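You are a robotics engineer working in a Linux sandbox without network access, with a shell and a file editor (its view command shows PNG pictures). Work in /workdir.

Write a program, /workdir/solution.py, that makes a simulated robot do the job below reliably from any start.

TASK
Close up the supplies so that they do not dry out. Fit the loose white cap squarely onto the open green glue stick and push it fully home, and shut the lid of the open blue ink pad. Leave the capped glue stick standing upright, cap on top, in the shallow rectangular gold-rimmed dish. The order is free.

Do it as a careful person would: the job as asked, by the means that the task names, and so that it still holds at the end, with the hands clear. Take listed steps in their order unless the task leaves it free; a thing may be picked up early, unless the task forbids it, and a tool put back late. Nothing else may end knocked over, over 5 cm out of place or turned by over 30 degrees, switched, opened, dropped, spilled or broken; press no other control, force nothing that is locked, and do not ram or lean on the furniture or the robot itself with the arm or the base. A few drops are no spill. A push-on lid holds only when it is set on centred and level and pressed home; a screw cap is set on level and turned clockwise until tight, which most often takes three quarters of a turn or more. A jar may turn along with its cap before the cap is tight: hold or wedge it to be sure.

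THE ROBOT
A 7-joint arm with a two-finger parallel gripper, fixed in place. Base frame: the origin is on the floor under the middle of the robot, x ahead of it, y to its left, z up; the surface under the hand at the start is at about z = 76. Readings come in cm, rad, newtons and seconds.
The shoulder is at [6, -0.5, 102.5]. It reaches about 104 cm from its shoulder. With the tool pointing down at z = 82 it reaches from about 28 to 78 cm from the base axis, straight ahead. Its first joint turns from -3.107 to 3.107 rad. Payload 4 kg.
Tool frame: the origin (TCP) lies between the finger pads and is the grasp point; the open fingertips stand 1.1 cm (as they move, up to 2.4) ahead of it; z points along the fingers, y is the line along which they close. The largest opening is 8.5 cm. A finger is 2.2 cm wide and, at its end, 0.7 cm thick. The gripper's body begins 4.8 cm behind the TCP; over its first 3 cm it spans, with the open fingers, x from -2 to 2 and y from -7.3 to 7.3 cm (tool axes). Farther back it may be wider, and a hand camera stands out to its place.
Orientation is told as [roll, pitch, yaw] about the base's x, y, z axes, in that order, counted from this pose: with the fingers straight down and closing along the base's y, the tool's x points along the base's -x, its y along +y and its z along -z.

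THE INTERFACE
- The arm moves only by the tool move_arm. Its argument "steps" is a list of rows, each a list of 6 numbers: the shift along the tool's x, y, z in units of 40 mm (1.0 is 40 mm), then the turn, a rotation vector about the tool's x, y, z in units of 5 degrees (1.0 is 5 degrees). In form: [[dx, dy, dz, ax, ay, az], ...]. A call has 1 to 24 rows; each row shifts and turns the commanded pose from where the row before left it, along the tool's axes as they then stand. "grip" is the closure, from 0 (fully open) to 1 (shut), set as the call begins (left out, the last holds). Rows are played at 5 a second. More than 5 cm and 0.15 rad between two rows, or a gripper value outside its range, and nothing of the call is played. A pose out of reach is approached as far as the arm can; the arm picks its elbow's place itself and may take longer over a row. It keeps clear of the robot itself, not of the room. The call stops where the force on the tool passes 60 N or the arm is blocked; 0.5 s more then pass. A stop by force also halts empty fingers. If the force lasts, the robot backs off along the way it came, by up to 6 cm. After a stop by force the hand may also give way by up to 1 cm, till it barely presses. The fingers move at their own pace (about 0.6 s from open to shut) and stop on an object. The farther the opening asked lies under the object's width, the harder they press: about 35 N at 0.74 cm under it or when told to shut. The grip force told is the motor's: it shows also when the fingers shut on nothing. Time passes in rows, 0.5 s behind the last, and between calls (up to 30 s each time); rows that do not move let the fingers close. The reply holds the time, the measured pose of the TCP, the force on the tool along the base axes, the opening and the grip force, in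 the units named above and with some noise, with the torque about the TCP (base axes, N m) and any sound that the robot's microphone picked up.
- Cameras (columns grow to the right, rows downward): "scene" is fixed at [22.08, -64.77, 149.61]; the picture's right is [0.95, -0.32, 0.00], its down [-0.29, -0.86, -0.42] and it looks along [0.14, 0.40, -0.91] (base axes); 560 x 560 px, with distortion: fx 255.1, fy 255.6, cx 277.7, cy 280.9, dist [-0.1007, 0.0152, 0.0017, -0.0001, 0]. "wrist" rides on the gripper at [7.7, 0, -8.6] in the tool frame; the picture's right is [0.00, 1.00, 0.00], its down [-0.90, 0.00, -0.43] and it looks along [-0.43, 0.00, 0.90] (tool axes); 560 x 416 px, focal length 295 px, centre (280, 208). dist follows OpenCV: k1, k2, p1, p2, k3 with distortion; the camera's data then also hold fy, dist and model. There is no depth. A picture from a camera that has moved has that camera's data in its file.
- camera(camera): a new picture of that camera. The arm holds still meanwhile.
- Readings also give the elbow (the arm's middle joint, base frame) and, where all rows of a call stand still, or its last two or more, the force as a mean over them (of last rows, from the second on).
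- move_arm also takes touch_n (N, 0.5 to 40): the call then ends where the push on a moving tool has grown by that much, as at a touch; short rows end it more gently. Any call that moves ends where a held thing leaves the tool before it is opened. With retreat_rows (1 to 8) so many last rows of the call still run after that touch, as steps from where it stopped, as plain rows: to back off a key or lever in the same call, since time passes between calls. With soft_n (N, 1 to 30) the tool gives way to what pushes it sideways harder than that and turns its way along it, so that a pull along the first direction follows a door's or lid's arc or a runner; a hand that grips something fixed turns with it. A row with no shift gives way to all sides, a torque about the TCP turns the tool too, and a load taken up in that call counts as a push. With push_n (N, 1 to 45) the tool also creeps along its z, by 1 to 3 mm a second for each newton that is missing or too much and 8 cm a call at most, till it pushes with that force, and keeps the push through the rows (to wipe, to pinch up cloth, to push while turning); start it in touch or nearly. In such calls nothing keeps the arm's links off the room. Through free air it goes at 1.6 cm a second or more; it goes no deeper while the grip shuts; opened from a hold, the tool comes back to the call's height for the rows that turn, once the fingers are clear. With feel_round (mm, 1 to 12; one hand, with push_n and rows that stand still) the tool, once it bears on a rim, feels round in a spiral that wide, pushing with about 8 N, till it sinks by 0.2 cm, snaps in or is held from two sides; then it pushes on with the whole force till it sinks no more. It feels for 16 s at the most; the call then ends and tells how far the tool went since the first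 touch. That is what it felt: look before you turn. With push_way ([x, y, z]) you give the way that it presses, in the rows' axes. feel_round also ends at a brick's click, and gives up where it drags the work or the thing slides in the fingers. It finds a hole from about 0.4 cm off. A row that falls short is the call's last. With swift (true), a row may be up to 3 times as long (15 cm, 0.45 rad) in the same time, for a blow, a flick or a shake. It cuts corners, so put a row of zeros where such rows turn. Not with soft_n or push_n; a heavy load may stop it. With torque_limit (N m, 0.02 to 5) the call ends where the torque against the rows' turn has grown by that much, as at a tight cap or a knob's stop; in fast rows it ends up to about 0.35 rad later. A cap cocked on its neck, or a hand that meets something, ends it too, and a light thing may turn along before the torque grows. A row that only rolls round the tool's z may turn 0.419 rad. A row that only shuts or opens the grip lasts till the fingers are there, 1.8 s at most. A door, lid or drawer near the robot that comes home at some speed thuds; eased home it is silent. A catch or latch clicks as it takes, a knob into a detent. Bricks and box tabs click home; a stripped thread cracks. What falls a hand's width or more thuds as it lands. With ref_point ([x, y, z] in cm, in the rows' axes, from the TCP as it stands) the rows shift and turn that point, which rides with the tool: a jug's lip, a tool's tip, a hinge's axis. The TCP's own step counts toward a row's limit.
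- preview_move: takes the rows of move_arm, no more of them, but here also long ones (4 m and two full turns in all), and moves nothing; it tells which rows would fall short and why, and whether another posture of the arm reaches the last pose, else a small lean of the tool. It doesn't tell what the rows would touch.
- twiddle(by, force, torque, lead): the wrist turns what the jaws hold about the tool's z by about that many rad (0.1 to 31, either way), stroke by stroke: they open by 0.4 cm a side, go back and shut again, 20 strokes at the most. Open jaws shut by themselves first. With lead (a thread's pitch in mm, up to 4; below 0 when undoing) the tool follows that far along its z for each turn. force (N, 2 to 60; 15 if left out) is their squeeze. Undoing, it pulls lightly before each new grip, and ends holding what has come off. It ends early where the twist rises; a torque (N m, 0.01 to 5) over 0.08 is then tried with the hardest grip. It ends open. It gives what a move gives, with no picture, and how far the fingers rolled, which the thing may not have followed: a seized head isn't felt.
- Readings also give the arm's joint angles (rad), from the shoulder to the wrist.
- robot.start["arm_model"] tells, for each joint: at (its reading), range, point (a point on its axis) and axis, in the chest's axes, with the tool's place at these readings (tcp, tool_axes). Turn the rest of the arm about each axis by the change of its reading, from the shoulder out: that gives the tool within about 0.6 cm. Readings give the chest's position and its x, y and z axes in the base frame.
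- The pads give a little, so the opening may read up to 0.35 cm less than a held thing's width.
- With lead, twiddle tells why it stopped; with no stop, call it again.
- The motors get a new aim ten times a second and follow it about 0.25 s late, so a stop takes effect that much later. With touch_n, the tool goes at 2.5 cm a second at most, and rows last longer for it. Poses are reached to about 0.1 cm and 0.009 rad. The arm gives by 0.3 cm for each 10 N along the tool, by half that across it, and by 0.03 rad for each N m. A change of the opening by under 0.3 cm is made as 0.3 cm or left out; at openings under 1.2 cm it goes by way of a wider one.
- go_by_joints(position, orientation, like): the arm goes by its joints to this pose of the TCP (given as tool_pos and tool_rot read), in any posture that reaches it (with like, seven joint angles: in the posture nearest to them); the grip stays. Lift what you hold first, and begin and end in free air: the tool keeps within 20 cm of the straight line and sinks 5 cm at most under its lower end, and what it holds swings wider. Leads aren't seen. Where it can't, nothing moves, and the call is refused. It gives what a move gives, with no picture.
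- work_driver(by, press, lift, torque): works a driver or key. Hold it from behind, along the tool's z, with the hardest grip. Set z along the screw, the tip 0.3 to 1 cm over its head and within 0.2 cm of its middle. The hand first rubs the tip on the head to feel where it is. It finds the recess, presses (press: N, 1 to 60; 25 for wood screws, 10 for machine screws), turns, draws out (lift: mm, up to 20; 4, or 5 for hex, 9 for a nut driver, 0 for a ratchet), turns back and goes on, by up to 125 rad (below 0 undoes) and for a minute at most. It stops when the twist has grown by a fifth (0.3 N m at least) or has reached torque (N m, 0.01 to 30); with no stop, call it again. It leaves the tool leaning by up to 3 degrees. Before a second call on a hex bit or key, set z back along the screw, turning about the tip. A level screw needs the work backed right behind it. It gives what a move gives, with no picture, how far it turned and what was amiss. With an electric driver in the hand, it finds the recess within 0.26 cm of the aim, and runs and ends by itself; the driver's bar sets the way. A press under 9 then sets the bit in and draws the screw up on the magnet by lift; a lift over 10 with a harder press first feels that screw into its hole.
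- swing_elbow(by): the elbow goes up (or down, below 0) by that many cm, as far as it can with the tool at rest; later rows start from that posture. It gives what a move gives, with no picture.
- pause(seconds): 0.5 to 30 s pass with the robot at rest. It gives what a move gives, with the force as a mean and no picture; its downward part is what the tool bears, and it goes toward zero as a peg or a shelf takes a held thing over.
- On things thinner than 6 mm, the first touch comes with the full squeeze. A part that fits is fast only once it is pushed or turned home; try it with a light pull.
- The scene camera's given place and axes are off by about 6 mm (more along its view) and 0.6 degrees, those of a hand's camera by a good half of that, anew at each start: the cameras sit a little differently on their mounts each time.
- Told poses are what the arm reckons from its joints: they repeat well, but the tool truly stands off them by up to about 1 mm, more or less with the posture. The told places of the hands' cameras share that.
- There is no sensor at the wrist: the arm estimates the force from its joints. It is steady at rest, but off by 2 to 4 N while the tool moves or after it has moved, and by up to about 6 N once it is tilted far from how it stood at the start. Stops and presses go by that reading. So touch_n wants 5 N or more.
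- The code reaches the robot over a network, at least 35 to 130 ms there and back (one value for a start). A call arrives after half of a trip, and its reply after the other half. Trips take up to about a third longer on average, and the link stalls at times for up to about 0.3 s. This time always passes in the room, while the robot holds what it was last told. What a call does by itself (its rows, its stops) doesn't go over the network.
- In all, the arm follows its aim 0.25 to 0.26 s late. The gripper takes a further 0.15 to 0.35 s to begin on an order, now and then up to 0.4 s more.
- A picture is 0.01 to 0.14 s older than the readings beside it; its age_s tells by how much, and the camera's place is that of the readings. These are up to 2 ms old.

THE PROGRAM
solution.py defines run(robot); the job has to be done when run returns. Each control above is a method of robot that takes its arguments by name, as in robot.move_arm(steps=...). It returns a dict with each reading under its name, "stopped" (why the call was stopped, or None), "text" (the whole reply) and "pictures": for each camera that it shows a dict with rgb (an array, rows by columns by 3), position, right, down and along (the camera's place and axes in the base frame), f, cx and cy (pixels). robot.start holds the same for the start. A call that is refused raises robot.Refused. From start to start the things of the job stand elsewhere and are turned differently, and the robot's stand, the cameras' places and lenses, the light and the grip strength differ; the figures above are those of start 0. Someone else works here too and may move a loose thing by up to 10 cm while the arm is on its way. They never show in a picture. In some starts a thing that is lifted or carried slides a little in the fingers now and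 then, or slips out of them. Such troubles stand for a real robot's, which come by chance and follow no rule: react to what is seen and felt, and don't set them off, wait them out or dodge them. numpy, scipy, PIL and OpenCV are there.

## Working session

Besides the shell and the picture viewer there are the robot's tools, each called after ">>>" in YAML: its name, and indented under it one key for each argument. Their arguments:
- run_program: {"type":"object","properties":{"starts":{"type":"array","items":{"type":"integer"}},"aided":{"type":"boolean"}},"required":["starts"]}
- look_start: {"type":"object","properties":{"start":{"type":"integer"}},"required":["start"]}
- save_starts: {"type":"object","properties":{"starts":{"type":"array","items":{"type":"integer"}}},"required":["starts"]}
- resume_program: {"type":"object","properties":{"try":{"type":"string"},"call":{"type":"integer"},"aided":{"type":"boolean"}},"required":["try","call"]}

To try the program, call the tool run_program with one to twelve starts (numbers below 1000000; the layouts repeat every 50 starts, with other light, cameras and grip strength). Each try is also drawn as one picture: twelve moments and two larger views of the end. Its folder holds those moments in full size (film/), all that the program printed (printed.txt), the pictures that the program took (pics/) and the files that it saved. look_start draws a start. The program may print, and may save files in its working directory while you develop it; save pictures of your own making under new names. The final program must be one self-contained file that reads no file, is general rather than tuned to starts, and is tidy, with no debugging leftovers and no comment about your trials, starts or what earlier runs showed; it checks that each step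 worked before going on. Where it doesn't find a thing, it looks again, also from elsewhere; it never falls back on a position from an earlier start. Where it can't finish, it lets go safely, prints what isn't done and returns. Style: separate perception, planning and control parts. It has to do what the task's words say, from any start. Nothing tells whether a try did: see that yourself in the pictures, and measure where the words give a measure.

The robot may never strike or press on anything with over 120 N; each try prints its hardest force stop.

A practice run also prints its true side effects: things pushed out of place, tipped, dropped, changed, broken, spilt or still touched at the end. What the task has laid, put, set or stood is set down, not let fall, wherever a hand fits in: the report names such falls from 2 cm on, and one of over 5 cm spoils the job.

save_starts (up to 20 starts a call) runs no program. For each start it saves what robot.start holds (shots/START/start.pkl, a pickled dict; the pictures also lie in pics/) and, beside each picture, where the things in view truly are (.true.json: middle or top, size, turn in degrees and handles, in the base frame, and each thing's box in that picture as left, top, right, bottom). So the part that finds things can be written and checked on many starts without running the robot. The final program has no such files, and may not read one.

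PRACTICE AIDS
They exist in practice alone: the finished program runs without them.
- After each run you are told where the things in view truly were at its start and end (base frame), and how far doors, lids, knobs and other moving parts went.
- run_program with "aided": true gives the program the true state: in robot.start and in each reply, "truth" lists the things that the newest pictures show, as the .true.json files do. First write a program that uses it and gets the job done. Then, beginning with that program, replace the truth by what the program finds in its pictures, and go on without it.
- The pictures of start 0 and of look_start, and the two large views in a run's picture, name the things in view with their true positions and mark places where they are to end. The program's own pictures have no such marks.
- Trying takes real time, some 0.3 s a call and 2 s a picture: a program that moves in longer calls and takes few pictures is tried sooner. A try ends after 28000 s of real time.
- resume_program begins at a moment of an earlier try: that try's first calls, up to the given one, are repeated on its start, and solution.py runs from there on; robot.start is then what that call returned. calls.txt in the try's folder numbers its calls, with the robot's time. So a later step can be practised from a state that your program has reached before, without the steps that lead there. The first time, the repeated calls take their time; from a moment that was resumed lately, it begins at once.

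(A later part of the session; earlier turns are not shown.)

```bash
cd /workdir; cat > summ.py <<'E'
import pickle,json,sys,glob,numpy as np
allt={}
for s in sorted(int(p.split('/')[1]) for p in glob.glob('shots/*')):
    d=pickle.load(open(f'shots/{s}/start.pkl','rb'))
    th={}
    for c in ('wrist','scene'):
        for t in json.load(open(f'shots/{s}/pics/000_{c}.true.json'))['things']: th[t['name']]=t
    sc=d['pictures']['scene']
    g=lambda n,k='centre':th.get(n,{}).get(k)
    print(s,'tool',np.round(d['tool_pos']),'cam',np.round(sc['position']),'G',g('glue stick'),'C',g('glue stick cap'),'piv',g('blue ink pad lid','pivot'),g('blue ink pad lid','axis')[:2],g('blue ink pad lid','now'),'D',g('gold-rimmed dish'),g('gold-rimmed dish','yaw'))
E
python3 summ.py
```

```text
0 tool [ 45. -11. 107.] cam [ 22. -65. 150.] G [65.4, -24.7, 80.1] C [55.9, -30.4, 77.3] piv [65.9, -40.2, 77.0] [0.71, -0.71] 110.1 D [35.2, -85.9, 77.1] 135.0
1 tool [ 46.  -4. 107.] cam [  5.  65. 134.] G [33.5, 16.9, 80.1] C [61.0, 18.0, 77.3] piv [75.0, 18.2, 77.0] [1.0, 0.0] 110.1 D [85.7, -35.9, 77.1] 180.0
2 tool [ 42.   9. 108.] cam [ 22.  65. 134.] G [57.4, 12.3, 80.1] C [61.0, 18.0, 77.3] piv [75.0, 18.2, 77.0] [1.0, 0.0] 110.1 D [85.7, -35.8, 77.1] 180.0
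3 tool [ 45. -11. 112.] cam [  5. -65. 134.] G [45.1, -16.5, 80.1] C [55.9, -30.4, 77.3] piv [65.9, -40.2, 77.0] [0.71, -0.71] 110.1 D [35.2, -85.9, 77.1] 135.0
4 tool [ 36.  29. 111.] cam [ 22.  65. 134.] G [32.8, 2.1, 80.1] C [61.0, 18.0, 77.3] piv [75.0, 18.2, 77.0] [1.0, 0.0] 110.1 D [85.7, -35.9, 77.1] 180.0
5 tool [ 40. -18. 110.] cam [ 40.  65. 134.] G [40.1, 26.9, 80.1] C None piv [75.0, 18.2, 77.0] [1.0, 0.0] 110.1 D [85.7, -35.9, 77.1] 180.0
6 tool [ 27. -37. 106.] cam [ 40.  64. 134.] G [55.7, -20.9, 80.1] C [55.9, -30.4, 77.3] piv [65.9, -40.2, 77.0] [0.71, -0.71] 110.1 D [35.2, -85.9, 77.1] 135.0
7 tool [ 33.  32. 103.] cam [ 40.  49. 134.] G [40.3, 6.4, 80.1] C [61.0, 18.0, 77.3] piv [75.0, 18.2, 77.0] [1.0, 0.0] 110.1 D [85.7, -35.9, 77.1] 180.0
8 tool [ 36.  25. 108.] cam [ 22.  65. 150.] G [53.1, 9.7, 80.1] C [61.0, 18.0, 77.3] piv [75.0, 18.2, 77.0] [1.0, 0.0] 110.1 D [85.7, -35.9, 77.1] 180.0
9 tool [ 43.  15. 104.] cam [ 40.  65. 134.] G [50.0, 35.4, 80.1] C [61.0, 18.0, 77.3] piv [75.0, 18.2, 77.0] [1.0, 0.0] 110.1 D [85.7, -35.9, 77.1] 180.0
10 tool [ 47.  -3. 109.] cam [ 22.  65. 150.] G [30.7, 13.8, 80.1] C [61.0, 18.0, 77.3] piv [75.0, 18.2, 77.0] [1.0, 0.0] 110.1 D [85.7, -35.8, 77.1] 180.0
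11 tool [ 46.  -0. 102.] cam [  5. -65. 150.] G [48.6, -22.9, 80.1] C [52.3, -33.9, 77.3] piv [62.4, -43.7, 77.0] [0.71, -0.71] 110.1 D [29.8, -92.4, 77.1] 140.0
12 tool [ 34. -25. 103.] cam [  5.  65. 150.] G [49.0, 2.4, 80.1] C None piv [75.0, 18.2, 77.0] [1.0, 0.0] 110.1 D [85.7, -35.9, 77.1] 180.0
13 tool [ 46.  -8. 102.] cam [ 22.  65. 150.] G [59.8, 10.7, 80.1] C [61.0, 18.0, 77.3] piv [75.0, 18.2, 77.0] [1.0, 0.0] 110.1 D [85.7, -35.9, 77.1] 180.0
14 tool [ 42.  20. 112.] cam [ 22.  65. 150.] G [43.5, 11.2, 80.1] C [61.0, 18.0, 77.3] piv [75.0, 18.2, 77.0] [1.0, 0.0] 110.1 D [85.7, -35.9, 77.1] 180.0
15 tool [ 17. -34. 112.] cam [ 40.  65. 150.] G [47.4, -15.1, 80.1] C None piv [65.9, -40.2, 77.0] [0.71, -0.71] 110.1 D [32.8, -88.5, 77.1] -40.0
16 tool [ 11. -36. 110.] cam [ 40.  49. 134.] G [50.1, -11.4, 80.1] C None piv [65.9, -40.2, 77.0] [0.71, -0.71] 110.1 D [35.2, -85.9, 77.1] 135.0
17 tool [ 46.   4. 104.] cam [ 22.  65. 150.] G [49.1, 25.0, 80.1] C [61.0, 18.0, 77.3] piv [75.0, 18.2, 77.0] [1.0, 0.0] 110.1 D [85.7, -35.9, 77.1] 180.0
18 tool [ 45. -30. 103.] cam [  5.  50. 150.] G [45.7, 14.5, 80.1] C None piv [75.0, 18.2, 77.0] [1.0, 0.0] 110.1 D [85.7, -35.9, 77.1] 180.0
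19 tool [ 38.  -0. 112.] cam [ 40.  65. 134.] G [32.4, 10.8, 80.1] C None piv [75.0, 18.2, 77.0] [1.0, 0.0] 110.1 D [85.7, -35.8, 77.1] 180.0
20 tool [ 40. -22. 109.] cam [  5. -65. 150.] G [48.9, -35.5, 80.1] C [55.9, -30.4, 77.3] piv [65.9, -40.2, 77.0] [0.71, -0.71] 110.1 D [35.2, -85.9, 77.1] 135.0
21 tool [ 43. -12. 106.] cam [ 22. -65. 150.] G [59.0, -44.7, 80.1] C [55.9, -37.5, 77.3] piv [65.9, -47.2, 77.0] [0.71, -0.71] 110.1 D [35.2, -93.0, 77.1] 135.0
22 tool [ 46.  -1. 102.] cam [ 22.  50. 134.] G [43.9, 17.1, 80.1] C [61.0, 18.0, 77.3] piv [75.0, 18.2, 77.0] [1.0, 0.0] 110.1 D [85.7, -35.8, 77.1] 180.0
23 tool [ 43. -16. 112.] cam [  5. -65. 134.] G [46.0, -11.5, 80.1] C [55.9, -30.4, 77.3] piv [65.9, -40.2, 77.0] [0.71, -0.71] 110.1 D [35.2, -85.9, 77.1] 135.0
24 tool [ 43. -17. 112.] cam [  5. -65. 134.] G [44.0, -19.9, 80.1] C [55.9, -30.4, 77.3] piv [65.9, -40.2, 77.0] [0.71, -0.71] 110.1 D [35.2, -85.9, 77.1] 135.0
25 tool [ 44. -12. 109.] cam [ 22.  64. 134.] G [55.1, 17.4, 80.1] C None piv [75.0, 18.2, 77.0] [1.0, 0.0] 110.1 D [85.1, -40.5, 77.1] 178.0
26 tool [ 44.  16. 104.] cam [  5.  50. 134.] G [48.3, 31.0, 80.1] C [61.0, 18.0, 77.3] piv [75.0, 18.2, 77.0] [1.0, 0.0] 110.1 D [85.7, -35.9, 77.1] 180.0
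27 tool [ 45.  -8. 112.] cam [  5.  65. 150.] G [53.4, 25.9, 80.1] C None piv [75.0, 18.2, 77.0] [1.0, 0.0] 110.1 D [85.7, -35.9, 77.1] 180.0
28 tool [ 45.   7. 109.] cam [ 22.  65. 134.] G [50.1, 24.0, 80.1] C [61.0, 18.0, 77.3] piv [75.0, 18.2, 77.0] [1.0, 0.0] 110.1 D [85.7, -35.9, 77.1] 180.0
29 tool [ 47.  -5. 103.] cam [ 22. -65. 150.] G [49.6, -13.9, 80.1] C [55.9, -30.4, 77.3] piv [65.9, -40.2, 77.0] [0.71, -0.71] 110.1 D [35.2, -85.9, 77.1] 135.0
30 tool [ 44. -13. 112.] cam [  5.  65. 150.] G [39.1, 8.8, 80.1] C None piv [75.0, 18.2, 77.0] [1.0, 0.0] 110.1 D [85.7, -35.9, 77.1] 180.0
31 tool [ 34.  31. 107.] cam [ 40.  65. 150.] G [40.5, 13.6, 80.1] C [61.0, 18.0, 77.3] piv [75.0, 18.2, 77.0] [1.0, 0.0] 110.1 D [85.7, -35.9, 77.1] 180.0
32 tool [ 45. -30. 107.] cam [  5.  50. 150.] G [58.9, 4.3, 80.1] C None piv [75.0, 18.2, 77.0] [1.0, 0.0] 110.1 D [85.7, -35.9, 77.1] 180.0
33 tool [ 43. -16. 110.] cam [  5.  50. 150.] G [42.7, 8.7, 80.1] C None piv [75.0, 18.2, 77.0] [1.0, 0.0] 110.1 D [85.7, -35.9, 77.1] 180.0
34 tool [ 44. -12. 108.] cam [ 40.  65. 134.] G [33.7, 19.3, 80.1] C None piv [75.0, 18.2, 77.0] [1.0, 0.0] 110.1 D [85.7, -35.9, 77.1] 180.0
35 tool [ 41. -21. 112.] cam [  5. -50. 150.] G [37.1, -24.9, 80.1] C [55.9, -30.4, 77.3] piv [65.9, -40.2, 77.0] [0.71, -0.71] 110.1 D [35.2, -85.9, 77.1] 135.0
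36 tool [ 45.  -9. 113.] cam [  5. -65. 134.] G [51.3, -12.7, 80.1] C [55.9, -30.4, 77.3] piv [65.9, -40.2, 77.0] [0.71, -0.71] 110.1 D [35.2, -85.9, 77.1] 135.0
37 tool [ 10. -45. 102.] cam [ 40.  50. 150.] G [35.6, -27.6, 80.1] C None piv [65.9, -40.2, 77.0] [0.71, -0.71] 110.1 D [35.2, -85.9, 77.1] 135.0
38 tool [ 46.   3. 105.] cam [  5. -65. 150.] G [34.5, -32.2, 80.1] C [55.9, -30.4, 77.3] piv [65.9, -40.2, 77.0] [0.71, -0.71] 110.1 D [35.2, -85.9, 77.1] 135.0
39 tool [ 44.  12. 110.] cam [ 22.  65. 150.] G [34.6, 5.1, 80.1] C [61.0, 18.0, 77.3] piv [75.0, 18.2, 77.0] [1.0, 0.0] 110.1 D [85.7, -35.9, 77.1] 180.0
40 tool [ 33. -32. 102.] cam [  5. -50. 134.] G [28.5, -26.1, 80.1] C [55.9, -30.4, 77.3] piv [65.9, -40.2, 77.0] [0.71, -0.71] 110.1 D [35.2, -85.9, 77.1] 135.0
41 tool [ 39. -24. 111.] cam [ 40.  64. 134.] G [72.3, -29.2, 80.1] C [55.9, -30.4, 77.3] piv [65.9, -40.2, 77.0] [0.71, -0.71] 110.1 D [35.2, -85.9, 77.1] 135.0
42 tool [ 49.  -4. 105.] cam [  5. -50. 134.] G [55.8, -20.9, 80.1] C [55.9, -30.4, 77.3] piv [65.9, -40.2, 77.0] [0.71, -0.71] 110.1 D [35.2, -85.9, 77.1] 135.0
43 tool [ 38.  25. 113.] cam [  5.  50. 134.] G [44.2, 28.7, 80.1] C [61.0, 18.0, 77.3] piv [75.0, 18.2, 77.0] [1.0, 0.0] 110.1 D [85.7, -35.9, 77.1] 180.0
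44 tool [ 49. -24. 104.] cam [ 22.  50. 150.] G [36.7, 0.9, 80.1] C None piv [75.0, 18.2, 77.0] [1.0, 0.0] 110.1 D [85.7, -35.9, 77.1] 180.0
45 tool [ 42.  34. 106.] cam [ 40.  65. 150.] G [50.8, 30.0, 80.1] C [61.0, 18.0, 77.3] piv [75.0, 18.2, 77.0] [1.0, 0.0] 110.1 D [85.7, -35.9, 77.1] 180.0
46 tool [ 42. -18. 108.] cam [ 22.  50. 134.] G [45.4, 3.7, 80.1] C None piv [75.0, 18.2, 77.0] [1.0, 0.0] 110.1 D [85.7, -35.9, 77.1] 180.0
47 tool [ 46.   4. 104.] cam [  5. -50. 134.] G [63.4, -15.8, 80.1] C [55.9, -30.4, 77.3] piv [65.9, -40.2, 77.0] [0.71, -0.71] 110.1 D [35.2, -85.9, 77.1] 135.0
48 tool [ 48.  24. 109.] cam [  5.  65. 134.] G [40.2, 22.5, 80.1] C [61.0, 18.0, 77.3] piv [75.0, 18.2, 77.0] [1.0, 0.0] 110.1 D [85.7, -35.9, 77.1] 180.0
49 tool [  9. -45. 102.] cam [ 40. -65. 134.] G [61.8, -26.0, 80.1] C None piv [65.9, -40.2, 77.0] [0.71, -0.71] 110.1 D [35.2, -85.9, 77.1] 135.0
```

```bash
cd /workdir; python3 summ.py | tail -10; cat > mont.py <<'E'
import pickle,sys,cv2,numpy as np
def mont(ims,cols):
    h=max(i.shape[0] for i in ims); w=max(i.shape[1] for i in ims)
    rows=(len(ims)+cols-1)//cols
    M=np.zeros((rows*h,cols*w,3),np.uint8)
    for k,i in enumerate(ims):
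        M[k//cols*h:k//cols*h+i.shape[0],k%cols*w:k%cols*w+i.shape[1]]=i
    return M
if __name__=='__main__':
    cam=sys.argv[1]; ims=[]
    for s in sys.argv[3:]:
        d=pickle.load(open(f'shots/{s}/start.pkl','rb'))
        im=d['pictures'][cam]['rgb'][:,:,::-1].copy()
        cv2.putText(im,s,(5,25),0,0.9,(0,255,255),2); ims.append(im)
    cv2.imwrite(sys.argv[2],mont(ims,3))
E
mkdir -p v; python3 mont.py scene v/a.png 1 2 3 5 6 9; python3 mont.py wrist v/b.png 1 2 3 8 9 17 20 21 28
```

```text
40 tool [ 33. -32. 102.] cam [  5. -50. 134.] G [28.5, -26.1, 80.1] C [55.9, -30.4, 77.3] piv [65.9, -40.2, 77.0] [0.71, -0.71] 110.1 D [35.2, -85.9, 77.1] 135.0
41 tool [ 39. -24. 111.] cam [ 40.  64. 134.] G [72.3, -29.2, 80.1] C [55.9, -30.4, 77.3] piv [65.9, -40.2, 77.0] [0.71, -0.71] 110.1 D [35.2, -85.9, 77.1] 135.0
42 tool [ 49.  -4. 105.] cam [  5. -50. 134.] G [55.8, -20.9, 80.1] C [55.9, -30.4, 77.3] piv [65.9, -40.2, 77.0] [0.71, -0.71] 110.1 D [35.2, -85.9, 77.1] 135.0
43 tool [ 38.  25. 113.] cam [  5.  50. 134.] G [44.2, 28.7, 80.1] C [61.0, 18.0, 77.3] piv [75.0, 18.2, 77.0] [1.0, 0.0] 110.1 D [85.7, -35.9, 77.1] 180.0
44 tool [ 49. -24. 104.] cam [ 22.  50. 150.] G [36.7, 0.9, 80.1] C None piv [75.0, 18.2, 77.0] [1.0, 0.0] 110.1 D [85.7, -35.9, 77.1] 180.0
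45 tool [ 42.  34. 106.] cam [ 40.  65. 150.] G [50.8, 30.0, 80.1] C [61.0, 18.0, 77.3] piv [75.0, 18.2, 77.0] [1.0, 0.0] 110.1 D [85.7, -35.9, 77.1] 180.0
46 tool [ 42. -18. 108.] cam [ 22.  50. 134.] G [45.4, 3.7, 80.1] C None piv [75.0, 18.2, 77.0] [1.0, 0.0] 110.1 D [85.7, -35.9, 77.1] 180.0
47 tool [ 46.   4. 104.] cam [  5. -50. 134.] G [63.4, -15.8, 80.1] C [55.9, -30.4, 77.3] piv [65.9, -40.2, 77.0] [0.71, -0.71] 110.1 D [35.2, -85.9, 77.1] 135.0
48 tool [ 48.  24. 109.] cam [  5.  65. 134.] G [40.2, 22.5, 80.1] C [61.0, 18.0, 77.3] piv [75.0, 18.2, 77.0] [1.0, 0.0] 110.1 D [85.7, -35.9, 77.1] 180.0
49 tool [  9. -45. 102.] cam [ 40. -65. 134.] G [61.8, -26.0, 80.1] C None piv [65.9, -40.2, 77.0] [0.71, -0.71] 110.1 D [35.2, -85.9, 77.1] 135.0
```

View /workdir/v/a.png

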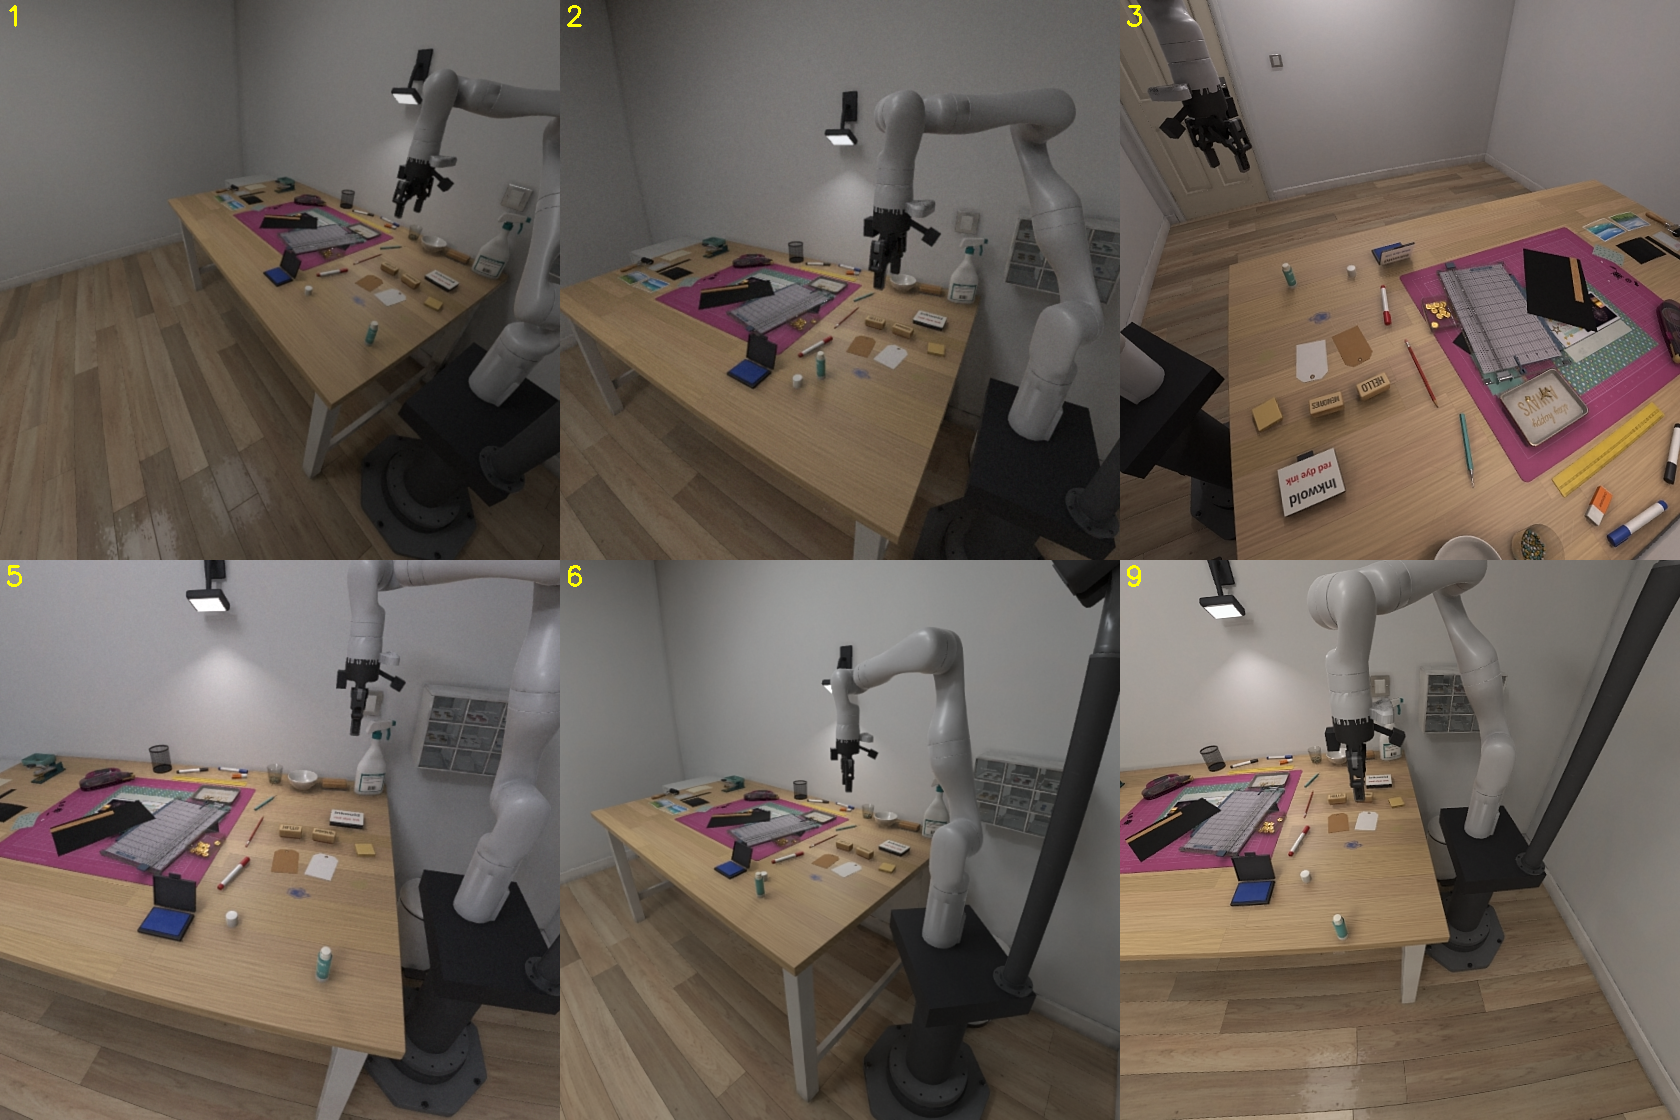

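View /workdir/v/b.png

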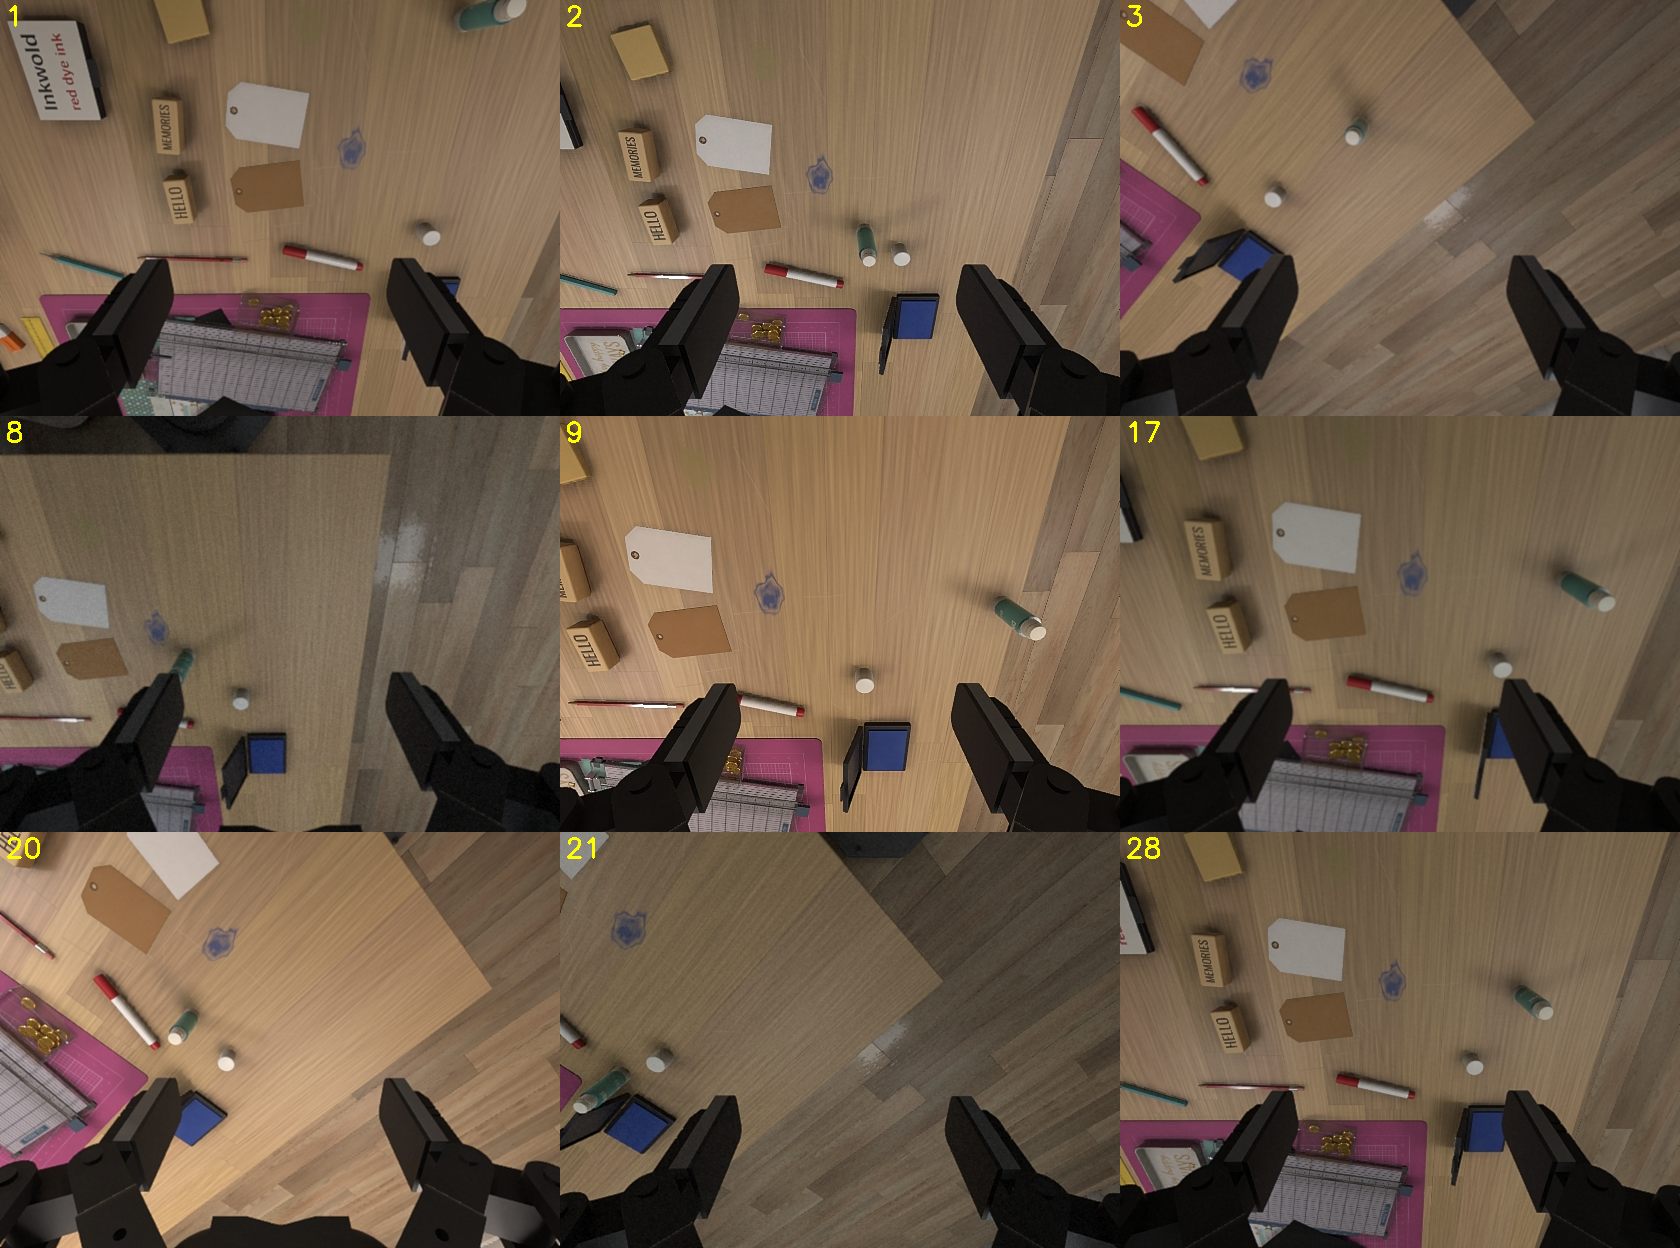

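```bash
cd /workdir; cat > lib0.py <<'E'
import numpy as np, cv2, time, pickle
from scipy.spatial.transform import Rotation as Rot
R0=np.diag([-1.,1.,-1.])
def rot_of(rpy): return Rot.from_euler('xyz',rpy).as_matrix()@R0
def rpy_of(R): return Rot.from_matrix(R@R0).as_euler('xyz')
def hand(az,tilt=0.):
    """tool x (camera side) points to azimuth az when tilt=0; tilt leans fingers toward az."""
    u=np.array([np.cos(az),np.sin(az),0]); up=np.array([0,0,1.])
    z=np.sin(tilt)*u-np.cos(tilt)*up; x=np.cos(tilt)*u+np.sin(tilt)*up
    return np.column_stack([x,np.cross(z,x),z])
class Arm:
    def __init__(s,robot):
        s.r=robot; s.last=robot.start; s.truth={}; s.upd(robot.start)
    def upd(s,d):
        s.last=d
        for t in d.get('truth',[]) or []: s.truth[t['name']]=t
        return d
    @property
    def p(s): return np.array(s.last['tool_pos'],float)
    @property
    def R(s): return rot_of(s.last['tool_rot'])
    def rows(s,p0,Ra,p1,Rb,step=3.5,ang=0.13):
        rv=Rot.from_matrix(Ra.T@Rb).as_rotvec()
        n=max(1,int(np.ceil(max(np.linalg.norm(p1-p0)/step,np.linalg.norm(rv)/ang))))
        out=[];R=Ra
        for i in range(n):
            out.append(list(R.T@(p1-p0)/n/4)+list(np.degrees(rv/n)/5))
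            R=R@Rot.from_rotvec(rv/n).as_matrix()
        return [[float(v) for v in r] for r in out]
    def go(s,p,R=None,step=3.5,ang=0.13,**kw):
        R=s.R if R is None else R
        rows=s.rows(s.p,s.R,np.array(p,float),R,step,ang)
        for i in range(0,len(rows),24):
            d=s.upd(s.r.move_arm(steps=rows[i:i+24],**kw))
            if d['stopped']: break
        print('go',np.round(p,2),'->',s.p,'err',np.round(s.p-p,2),np.round(np.degrees(Rot.from_matrix(s.R@R.T).as_rotvec()),2),'F',d['wrist_force'],'w',d['width'],d['finger_force'],'t',d['time_s'],d['stopped'],'q',d['joint angles'],list(d.get('pictures',{})))
        return d
    def grip(s,g):
        d=s.upd(s.r.move_arm(steps=[[0]*6],grip=g)); print('grip',g,d['width'],d['finger_force'],s.p,d['wrist_force']); return d
    def pic(s,c='wrist'): return s.upd(s.r.camera(camera=c))['pictures'][c]
E
cat > e1.py <<'E'
def run(robot):
    a=Arm(robot)
    print(robot.start['truth'])
    G=np.array(a.truth['glue stick']['centre']);C=np.array(a.truth['glue stick cap']['centre']);D=np.array(a.truth['gold-rimmed dish']['centre'])
    d=a.go(a.p+[0,0,1]); print(d['text']); print(d.keys())
    for az in (150,90,30,-20):
        pv=robot.preview_move(steps=a.rows(a.p,a.R,a.p,hand(np.radians(az)),100,10)); print(pv)
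        a.go(a.p,hand(np.radians(az)))
    a.pic('scene')
    a.go([G[0],G[1],92],hand(np.radians(-20))); a.pic()
    a.go([G[0],G[1],87],hand(np.radians(-20))); a.pic()
    a.go([C[0],C[1],92],hand(np.radians(-60))); a.pic()
    a.go([C[0],C[1],81],hand(np.radians(-60))); a.pic()
    a.go([C[0],C[1],95],hand(np.radians(-60)))
    a.go([G[0]-7,G[1]+2,88],hand(np.radians(-20),np.radians(60))); a.pic(); a.pic('scene')
    a.go([G[0]-4,G[1]+1,83],hand(np.radians(-20),np.radians(75))); a.pic(); a.pic('scene')
    a.go([G[0]-7,G[1]+2,95],hand(np.radians(-20),np.radians(60)))
    a.go([62,-35,92],hand(np.radians(-40),np.radians(45))); a.pic()
    a.go([40,-65,100],hand(np.radians(-65),np.radians(45))); a.pic()
    a.go([D[0]-1,D[1]+4,92],hand(np.radians(-70),np.radians(55))); a.pic(); a.pic('scene')
    a.go([D[0]-1,D[1]+3,85],hand(np.radians(-70),np.radians(55))); a.pic(); a.pic('scene')
E
cat lib0.py e1.py > solution.py
```

```text
(no output)
```

>>> run_program:
  starts: [0]
  aided: true

```text
start 0: the program crashed; ended at 8 s after 10 calls; force stops 0; side effects: none; picture: runs/004_start0/film.png
truly, at the start (base frame, cm): glue stick middle [65.4, -24.7, 80.1], turned -111.0 degrees; blue ink pad lid middle [64.6, -41.5, 80.5], turned to 110.1 degrees (shut 0.0, open 150.0); gold-rimmed dish middle [35.2, -85.9, 77.1], turned 135.0 degrees; glue stick cap middle [55.9, -30.4, 77.3], turned 135.0 degrees; white chipboard tag middle [26.9, -35.4, 76.1], turned 126.0 degrees; red marker middle [48.8, -44.4, 76.8], turned 121.0 degrees
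truly, at the end (base frame, cm): glue stick middle [65.4, -24.7, 80.1], turned -111.0 degrees; blue ink pad lid middle [64.6, -41.5, 80.5], turned to 110.1 degrees (shut 0.0, open 150.0); gold-rimmed dish middle [35.2, -85.9, 77.1], turned 135.0 degrees; glue stick cap middle [55.9, -30.4, 77.3], turned 135.0 degrees; white chipboard tag middle [26.9, -35.4, 76.1], turned 126.0 degrees
truly, parts that move: blue ink pad lid turns from 0 (shut) to 150 (open) degrees: 110.1 at the start, 110.1 to 110.1 on the way, 110.1 at the end
name': 'glue stick cap', 'centre': [55.9, -30.4, 77.3], 'size': [2.7, 2.6, 2.7], 'yaw': 135.0, 'tilt': 0, 'foot_top_z': [76.0, 78.7]}, {'name': 'white chipboard tag', 'centre': [26.9, -35.4, 76.1], 'size': [7.0, 10.0, 0.2], 'yaw': 126.0, 'tilt': 0, 'foot_top_z': [76.0, 76.1]}], 'pictures': {}}
go [ 44.57 -11.17 107.93] -> [ 44.49 -11.19 107.89] err [-0.08 -0.02 -0.04] [-0.09 -0.23 77.29] F [0.1, -0.4, 1.3] w 8.52 0.0 t 6.5 None q [0.513, 0.997, 2.122, 1.536, -0.941, 2.047, -3.063] []
{'stopped': None, 'text': 'would fall short: row 1 (row 1: joint 6, 7 at its end (1 is at the shoulder); short by 0.1 cm and 2.217 rad; another posture of the arm reaches the last pose)', 'would fall short': 'row 1 (row 1: joint 6, 7 at its end (1 is at the shoulder); short by 0.1 cm and 2.217 rad; another posture of the arm reaches the last pose)', 'truth': [{'name': 'glue stick', 'centre': [65.4, -24.7, 80.1], 'size': [2.5, 2.5, 8.3], 'yaw': -111.0, 'tilt': 0, 'foot_top_z': [76.0, 84.3]}, {'name': 'blue ink pad lid', 'centre': [64.6, -41.5, 80.5], 'handles': [[63.5, -42.6, 84.4]], 'moves': 'turns', 'axis': [0.71, -0.71, 0.0], 'pivot': [65.9, -40.2, 77.0], 'now': 110.1, 'shut_open': [0.0, 150.0]}, {'name': 'gold-rimmed dish', 'centre': [35.2, -85.9, 77.1], 'size':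 [15.8, 11.2, 1.8], 'yaw': 135.0, 'tilt': 0, 'foot_top_z': [76.2, 78.0]}, {'name': 'glue stick cap', 'centre': [55.9, -30.4, 77.3], 'size': [2.7, 2.6, 2.7], 'yaw': 135.0, 'tilt': 0, 'foot_top_z': [76.0, 78.7]}, {'name': 'white chipboard tag', 'centre': [26.9, -35.4, 76.1], 'size': [7.0, 10.0, 0.2], 'yaw': 126.0, 'tilt': 0, 'foot_top_z': [76.0, 76.1]}], 'pictures': {}}
go [ 44.49 -11.19 107.89] -> [ 44.39 -11.26 107.88] err [-0.1  -0.07 -0.01] [ -0.21  -0.2  127.23] F [-0.2, -0.4, -0.3] w 8.52 0.1 t 7.5 None q [0.513, 0.997, 2.124, 1.539, -0.937, 2.046, -3.061] []
Traceback (most recent call last):
  File "solution.py", line 50, in run
    a.go([G[0],G[1],92],hand(np.radians(-20))); a.pic()
    ~~~~^^^^^^^^^^^^^^^^^^^^^^^^^^^^^^^^^^^^^^
  File "solution.py", line 32, in go
    rows=s.rows(s.p,s.R,np.array(p,float),R,step,ang)
                ^^^
  File "solution.py", line 19, in p
    def p(s): return np.array(s.last['tool_pos'],float)
                              ~~~~~~^^^^^^^^^^^^
KeyError: 'tool_pos'
```

```bash
cd /workdir; cut -c1-400 runs/004_start0/printed.txt | head -30; cat runs/004_start0/calls.txt | cut -c1-200; ls runs/004_start0/*
python3 - <<'E'
s=open('lib0.py').read()
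s=s.replace("        s.last=d\n","        if 'tool_pos' in d: s.last=d\n")
open('lib0.py','w').write(s)
s=open('e1.py').read()
s=s.replace("(150,90,30,-20)","(230,290,340)").replace("; print(pv)","; print(pv['text'])").replace("    print(robot.start['truth'])\n","")
open('e1.py','w').write(s)
E
cat lib0.py e1.py > solution.py
```

```text
[{'name': 'glue stick', 'centre': [65.4, -24.7, 80.1], 'size': [2.5, 2.5, 8.3], 'yaw': -111.0, 'tilt': 0, 'foot_top_z': [76.0, 84.3]}, {'name': 'blue ink pad lid', 'centre': [64.6, -41.5, 80.5], 'handles': [[63.5, -42.6, 84.4]], 'moves': 'turns', 'axis': [0.71, -0.71, 0.0], 'pivot': [65.9, -40.2, 77.0], 'now': 110.1, 'shut_open': [0.0, 150.0]}, {'name': 'gold-rimmed dish', 'centre': [35.2, -85.9, 
go [ 44.6  -11.14 107.98] -> [ 44.57 -11.16 107.98] err [-0.03 -0.02  0.  ] [0. 0. 0.] F [0.0, -0.6, -0.5] w 8.52 0.0 t 1.3 None q [-0.014, 0.218, 0.347, 1.511, -0.073, 1.426, -2.777] []
time_s: 1.3
tool_pos: [44.57, -11.16, 107.98]
tool_rot: [0.0, 0.0, 0.0]
wrist_force: [0.0, -0.6, -0.5]
moment: [0.03, 0.03, 0.05]
width: 8.52
finger_force: 0.0
joint angles: [-0.014, 0.218, 0.347, 1.511, -0.073, 1.426, -2.777]
elbow: [15.3, -0.72, 143.5]
joints allow a turn about the tool's z of: [0.349, -6.109]
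chest position: [-0.0, 0.01, 102.48]
chest axes: [[1.0, 0.0, 0.0], [0.0, 1.0, 0.0], [0.0, 0.0, 1.0]]
dict_keys(['stopped', 'text', 'time_s', 'tool_pos', 'tool_rot', 'wrist_force', 'moment', 'width', 'finger_force', 'joint angles', 'elbow', "joints allow a turn about the tool's z of", 'chest position', 'chest axes', 'truth', 'pictures'])
{'stopped': None, 'text': 'every row is in reach', 'every row is in reach': '', 'truth': [{'name': 'glue stick', 'centre': [65.4, -24.7, 80.1], 'size': [2.5, 2.5, 8.3], 'yaw': -111.0, 'tilt': 0, 'foot_top_z': [76.0, 84.3]}, {'name': 'blue ink pad lid', 'centre': [64.6, -41.5, 80.5], 'handles': [[63.5, -42.6, 84.4]], 'moves': 'turns', 'axis': [0.71, -0.71, 0.0], 'pivot': [65.9, -40.2, 77.0], 'now':
go [ 44.57 -11.16 107.98] -> [ 44.55 -11.16 107.98] err [-0.02  0.    0.  ] [-0.06 -0.1  -0.02] F [-1.5, -0.9, -0.7] w 8.52 0.1 t 3.3 None q [0.524, 0.323, 1.124, 1.529, -0.293, 1.471, -3.056] []
{'stopped': None, 'text': 'would fall short: row 1 (row 1: joint 6, 7 at its end (1 is at the shoulder); short by 0.2 cm and 0.314 rad; another posture of the arm reaches the last pose)', 'would fall short': 'row 1 (row 1: joint 6, 7 at its end (1 is at the shoulder); short by 0.2 cm and 0.314 rad; another posture of the arm reaches the last pose)', 'truth': [{'name': 'glue stick', 'centre': [65.4
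go [ 44.55 -11.16 107.98] -> [ 44.57 -11.17 107.93] err [ 0.02 -0.01 -0.05] [-0.14 -0.25 17.69] F [-0.2, -0.3, 0.0] w 8.52 0.0 t 5.4 None q [0.513, 0.998, 2.124, 1.532, -0.941, 2.047, -3.06] []
{'stopped': None, 'text': 'would fall short: row 1 (row 1: joint 6, 7 at its end (1 is at the shoulder); short by 0.1 cm and 1.344 rad; another posture of the arm reaches the last pose)', 'would fall short': 'row 1 (row 1: joint 6, 7 at its end (1 is at the shoulder); short by 0.1 cm and 1.344 rad; another posture of the arm reaches the last pose)', 'truth': [{'name': 'glue stick', 'centre': [65.4
go [ 44.57 -11.17 107.93] -> [ 44.49 -11.19 107.89] err [-0.08 -0.02 -0.04] [-0.09 -0.23 77.29] F [0.1, -0.4, 1.3] w 8.52 0.0 t 6.5 None q [0.513, 0.997, 2.122, 1.536, -0.941, 2.047, -3.063] []
{'stopped': None, 'text': 'would fall short: row 1 (row 1: joint 6, 7 at its end (1 is at the shoulder); short by 0.1 cm and 2.217 rad; another posture of the arm reaches the last pose)', 'would fall short': 'row 1 (row 1: joint 6, 7 at its end (1 is at the shoulder); short by 0.1 cm and 2.217 rad; another posture of the arm reaches the last pose)', 'truth': [{'name': 'glue stick', 'centre': [65.4
go [ 44.49 -11.19 107.89] -> [ 44.39 -11.26 107.88] err [-0.1  -0.07 -0.01] [ -0.21  -0.2  127.23] F [-0.2, -0.4, -0.3] w 8.52 0.1 t 7.5 None q [0.513, 0.997, 2.124, 1.539, -0.937, 2.046, -3.061] []
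Traceback (most recent call last):
  File "solution.py", line 50, in run
    a.go([G[0],G[1],92],hand(np.radians(-20))); a.pic()
1 1.3 s move_arm
2 1.4 s preview_move
3 3.3 s move_arm
4 3.4 s preview_move
5 5.4 s move_arm
6 5.5 s preview_move
7 6.5 s move_arm
8 6.6 s preview_move
9 7.5 s move_arm
10 7.6 s camera
runs/004_start0/calls.txt
runs/004_start0/film.png
runs/004_start0/printed.txt
runs/004_start0/solution.py

runs/004_start0/film:
00_0s.png
01_0s.png
02_5s.png
03_5s.png
04_5s.png
05_5s.png
06_8s.png
07_8s.png
08_8s.png
09_8s.png
10_8s.png
11_8s.png

runs/004_start0/pics:
000_scene.json
000_scene.png
000_wrist.json
000_wrist.png
011_scene.json
011_scene.png
```

>>> run_program:
  starts: [0]
  aided: true

```text
start 0: the program ran to its end; ended at 32 s after 34 calls; force stops 0; side effects: none; picture: runs/005_start0/film.png
truly, at the start (base frame, cm): glue stick middle [65.4, -24.7, 80.1], turned -111.0 degrees; blue ink pad lid middle [64.6, -41.5, 80.5], turned to 110.1 degrees (shut 0.0, open 150.0); gold-rimmed dish middle [35.2, -85.9, 77.1], turned 135.0 degrees; glue stick cap middle [55.9, -30.4, 77.3], turned 135.0 degrees; white chipboard tag middle [26.9, -35.4, 76.1], turned 126.0 degrees; red marker middle [48.8, -44.4, 76.8], turned 121.0 degrees
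truly, at the end (base frame, cm): glue stick middle [65.4, -24.7, 80.1], turned -111.0 degrees; blue ink pad lid middle [64.6, -41.5, 80.5], turned to 110.1 degrees (shut 0.0, open 150.0); gold-rimmed dish middle [35.2, -85.9, 77.1], turned 135.0 degrees; gold diamond charm middle [35.8, -82.7, 76.8], turned 160.0 degrees; gold aeroplane middle [38.0, -86.2, 76.8], turned 157.0 degrees; width stop middle [41.8, -80.4, 78.0], slid to 0.0 (shut 0.0, open 9.0); card with little trees middle [40.2, -76.1, 76.5], its own corners [[46.5, -75.2, 76.4], [41.2, -69.8, 76.6], [33.9, -76.9, 76.3], [39.2, -82.4, 76.3]], 100% lying open; peach striped card middle [41.0, -76.6, 76.3], its own corners [[47.3, -75.6, 76.3], [41.8, -70.3, 76.6], [34.7, -77.5, 76.3], [40.1, -82.9, 76.3]], 100% lying open; camper card middle [40.4, -75.2, 76.6], its own corners [[46.7, -74.7, 76.5], [41.7, -69.0, 76.7], [34.0, -75.7, 76.5], [39.0, -81.4, 76.4]], 100% lying open; ball-tipped scoring stylus middle [22.0, -72.9, 76.4], turned 23.0 degrees; ruler middle [32.2, -100.7, 76.1], turned 136.0 degrees; black offcut middle [46.9, -69.0, 76.6], its own corners [[52.3, -67.5, 76.4], [43.8, -64.3, 76.3], [41.4, -70.4, 76.5], [50.0, -73.7, 76.5]], 100% lying open; eraser middle [20.5, -96.9, 76.6], turned 155.0 degrees; bead cup middle [10.6, -85.6, 79.3], turned 135.0 degrees; open glitter star middle [57.0, -88.8, 76.5], turned 175.0 degrees; pencil middle [33.9, -59.4, 76.4], turned -137.0 degrees
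truly, parts that move: blue ink pad lid turns from 0 (shut) to 150 (open) degrees: 110.1 at the start, 110.1 to 110.1 on the way, 110.1 at the end; trimmer rail turns from 0 (shut) to 100 (open) degrees: -0 at the start, -0 to -0 on the way, -0 at the end; width stop slides from 0 (shut) to 90 (open) mm: 0 at the start, 0 to 0 on the way, 0 at the end
 is in reach
go [ 44.6  -11.15 107.93] -> [ 44.58 -11.12 107.94] err [-0.02  0.03  0.01] [ 0.15  0.07 -0.03] F [0.0, -1.4, 0.0] w 8.52 0.0 t 8.2 None q [-0.29, 0.22, -0.007, 1.501, 0.0, 1.424, -0.066] []
go [ 65.4 -24.7  92. ] -> [ 65.41 -24.8   92.05] err [ 0.01 -0.1   0.05] [-0.44 -0.02 -0.2 ] F [-0.4, 0.0, 0.0] w 8.52 0.1 t 11.1 None q [-0.38, 0.913, 0.038, 0.826, -0.024, 1.401, 0.056] []
go [ 65.4 -24.7  87. ] -> [ 65.42 -24.72  87.08] err [ 0.02 -0.02  0.08] [ 0.01 -0.13  0.31] F [-0.7, -0.4, 0.0] w 8.52 0.1 t 12.2 None q [-0.386, 0.948, 0.033, 0.911, -0.03, 1.281, 0.07] []
go [ 55.9 -30.4  92. ] -> [ 55.88 -30.32  92.02] err [-0.02  0.08  0.02] [ 0.14 -0.25 -0.42] F [-0.8, -1.8, 0.8] w 8.52 0.0 t 14.2 None q [-0.468, 0.749, 0.168, 1.162, -0.127, 1.239, -0.421] []
go [ 55.9 -30.4  81. ] -> [ 55.88 -30.45  80.97] err [-0.02 -0.05 -0.03] [0.   0.33 0.32] F [-0.9, -1.3, 0.0] w 8.52 0.1 t 15.7 None q [-0.468, 0.88, 0.159, 1.281, -0.141, 0.998, -0.396] []
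go [ 55.9 -30.4  95. ] -> [ 55.83 -30.41  95.  ] err [-0.07 -0.01  0.  ] [-0.16  0.04 -0.31] F [0.4, -0.8, -0.5] w 8.52 0.0 t 17.5 None q [-0.461, 0.726, 0.183, 1.105, -0.122, 1.318, -0.424] []
go [ 58.4 -22.7  88. ] -> [ 58.4  -22.59  88.05] err [-0.    0.11  0.05] [0.18 0.07 0.16] F [-2.7, -2.4, 0.5] w 8.52 0.2 t 20.4 None q [-0.501, 0.696, -0.045, 2.335, 0.112, -0.934, 0.016] []
go [ 61.4 -23.7  83. ] -> [ 61.44 -23.79  83.07] err [ 0.04 -0.09  0.07] [-0.07  0.02  0.21] F [-3.1, -2.0, 2.0] w 8.52 0.1 t 21.9 None q [-0.56, 1.103, -0.12, 2.264, 0.126, -1.515, 0.14] []
go [ 58.4 -22.7  95. ] -> [ 58.37 -22.73  95.02] err [-0.03 -0.03  0.02] [ 0.14 -0.04 -0.07] F [-3.5, -2.1, 0.3] w 8.52 0.0 t 23.8 None q [-0.59, 0.485, -0.159, 2.3, 0.079, -0.681, 0.051] []
go [ 62 -35  92] -> [ 62.04 -34.95  91.97] err [ 0.04  0.05 -0.03] [ 0.27 -0.12 -0.03] F [-2.4, -2.0, 0.7] w 8.52 0.0 t 25.2 None q [-0.325, 0.599, 0.25, 1.826, -0.328, -0.04, 0.108] []
go [ 40 -65 100] -> [ 39.94 -64.96 100.16] err [-0.06  0.04  0.16] [-0.15  0.11  0.06] F [-1.1, -1.9, -0.6] w 8.52 0.1 t 28.1 None q [-0.935, 0.604, 0.223, 1.477, -0.276, 0.293, 0.168] []
go [ 34.2 -81.9  92. ] -> [ 34.25 -81.92  92.04] err [ 0.05 -0.02  0.04] [ 0.15 -0.09  0.08] F [-2.2, -3.0, 0.2] w 8.52 0.1 t 30.1 None q [-1.255, 0.967, -0.014, 1.159, -0.281, 0.061, 0.304] []
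go [ 34.2 -82.9  85. ] -> [ 34.07 -82.87  84.99] err [-0.13  0.03 -0.01] [-0.27 -0.1   0.01] F [-3.2, -2.2, 0.0] w 8.52 0.0 t 31.7 None q [-1.293, 1.093, -0.084, 1.143, -0.248, -0.059, 0.328] []
```

```bash
cd /workdir; ls runs/005_start0/pics; cat > m2.py <<'E'
import sys,cv2,glob
from mont import mont
out=sys.argv[1]; cols=int(sys.argv[2]); ims=[]
for f in sys.argv[3:]:
    im=cv2.imread(f); cv2.putText(im,f.split('/')[-1][:-4],(5,20),0,0.6,(0,255,255),2); ims.append(im)
cv2.imwrite(out,mont(ims,cols))
E
python3 m2.py v/a.png 3 $(ls runs/005_start0/pics/*wrist.png | tail -n +2); python3 m2.py v/b.png 3 runs/005_start0/pics/*scene.png
```

```text
000_scene.json
000_scene.png
000_wrist.json
000_wrist.png
009_scene.json
009_scene.png
011_wrist.json
011_wrist.png
013_wrist.json
013_wrist.png
016_wrist.json
016_wrist.png
018_wrist.json
018_wrist.png
022_wrist.json
022_wrist.png
023_scene.json
023_scene.png
025_wrist.json
025_wrist.png
026_scene.json
026_scene.png
029_wrist.json
029_wrist.png
032_wrist.json
032_wrist.png
034_wrist.json
034_wrist.png
035_scene.json
035_scene.png
037_wrist.json
037_wrist.png
038_scene.json
038_scene.png
```

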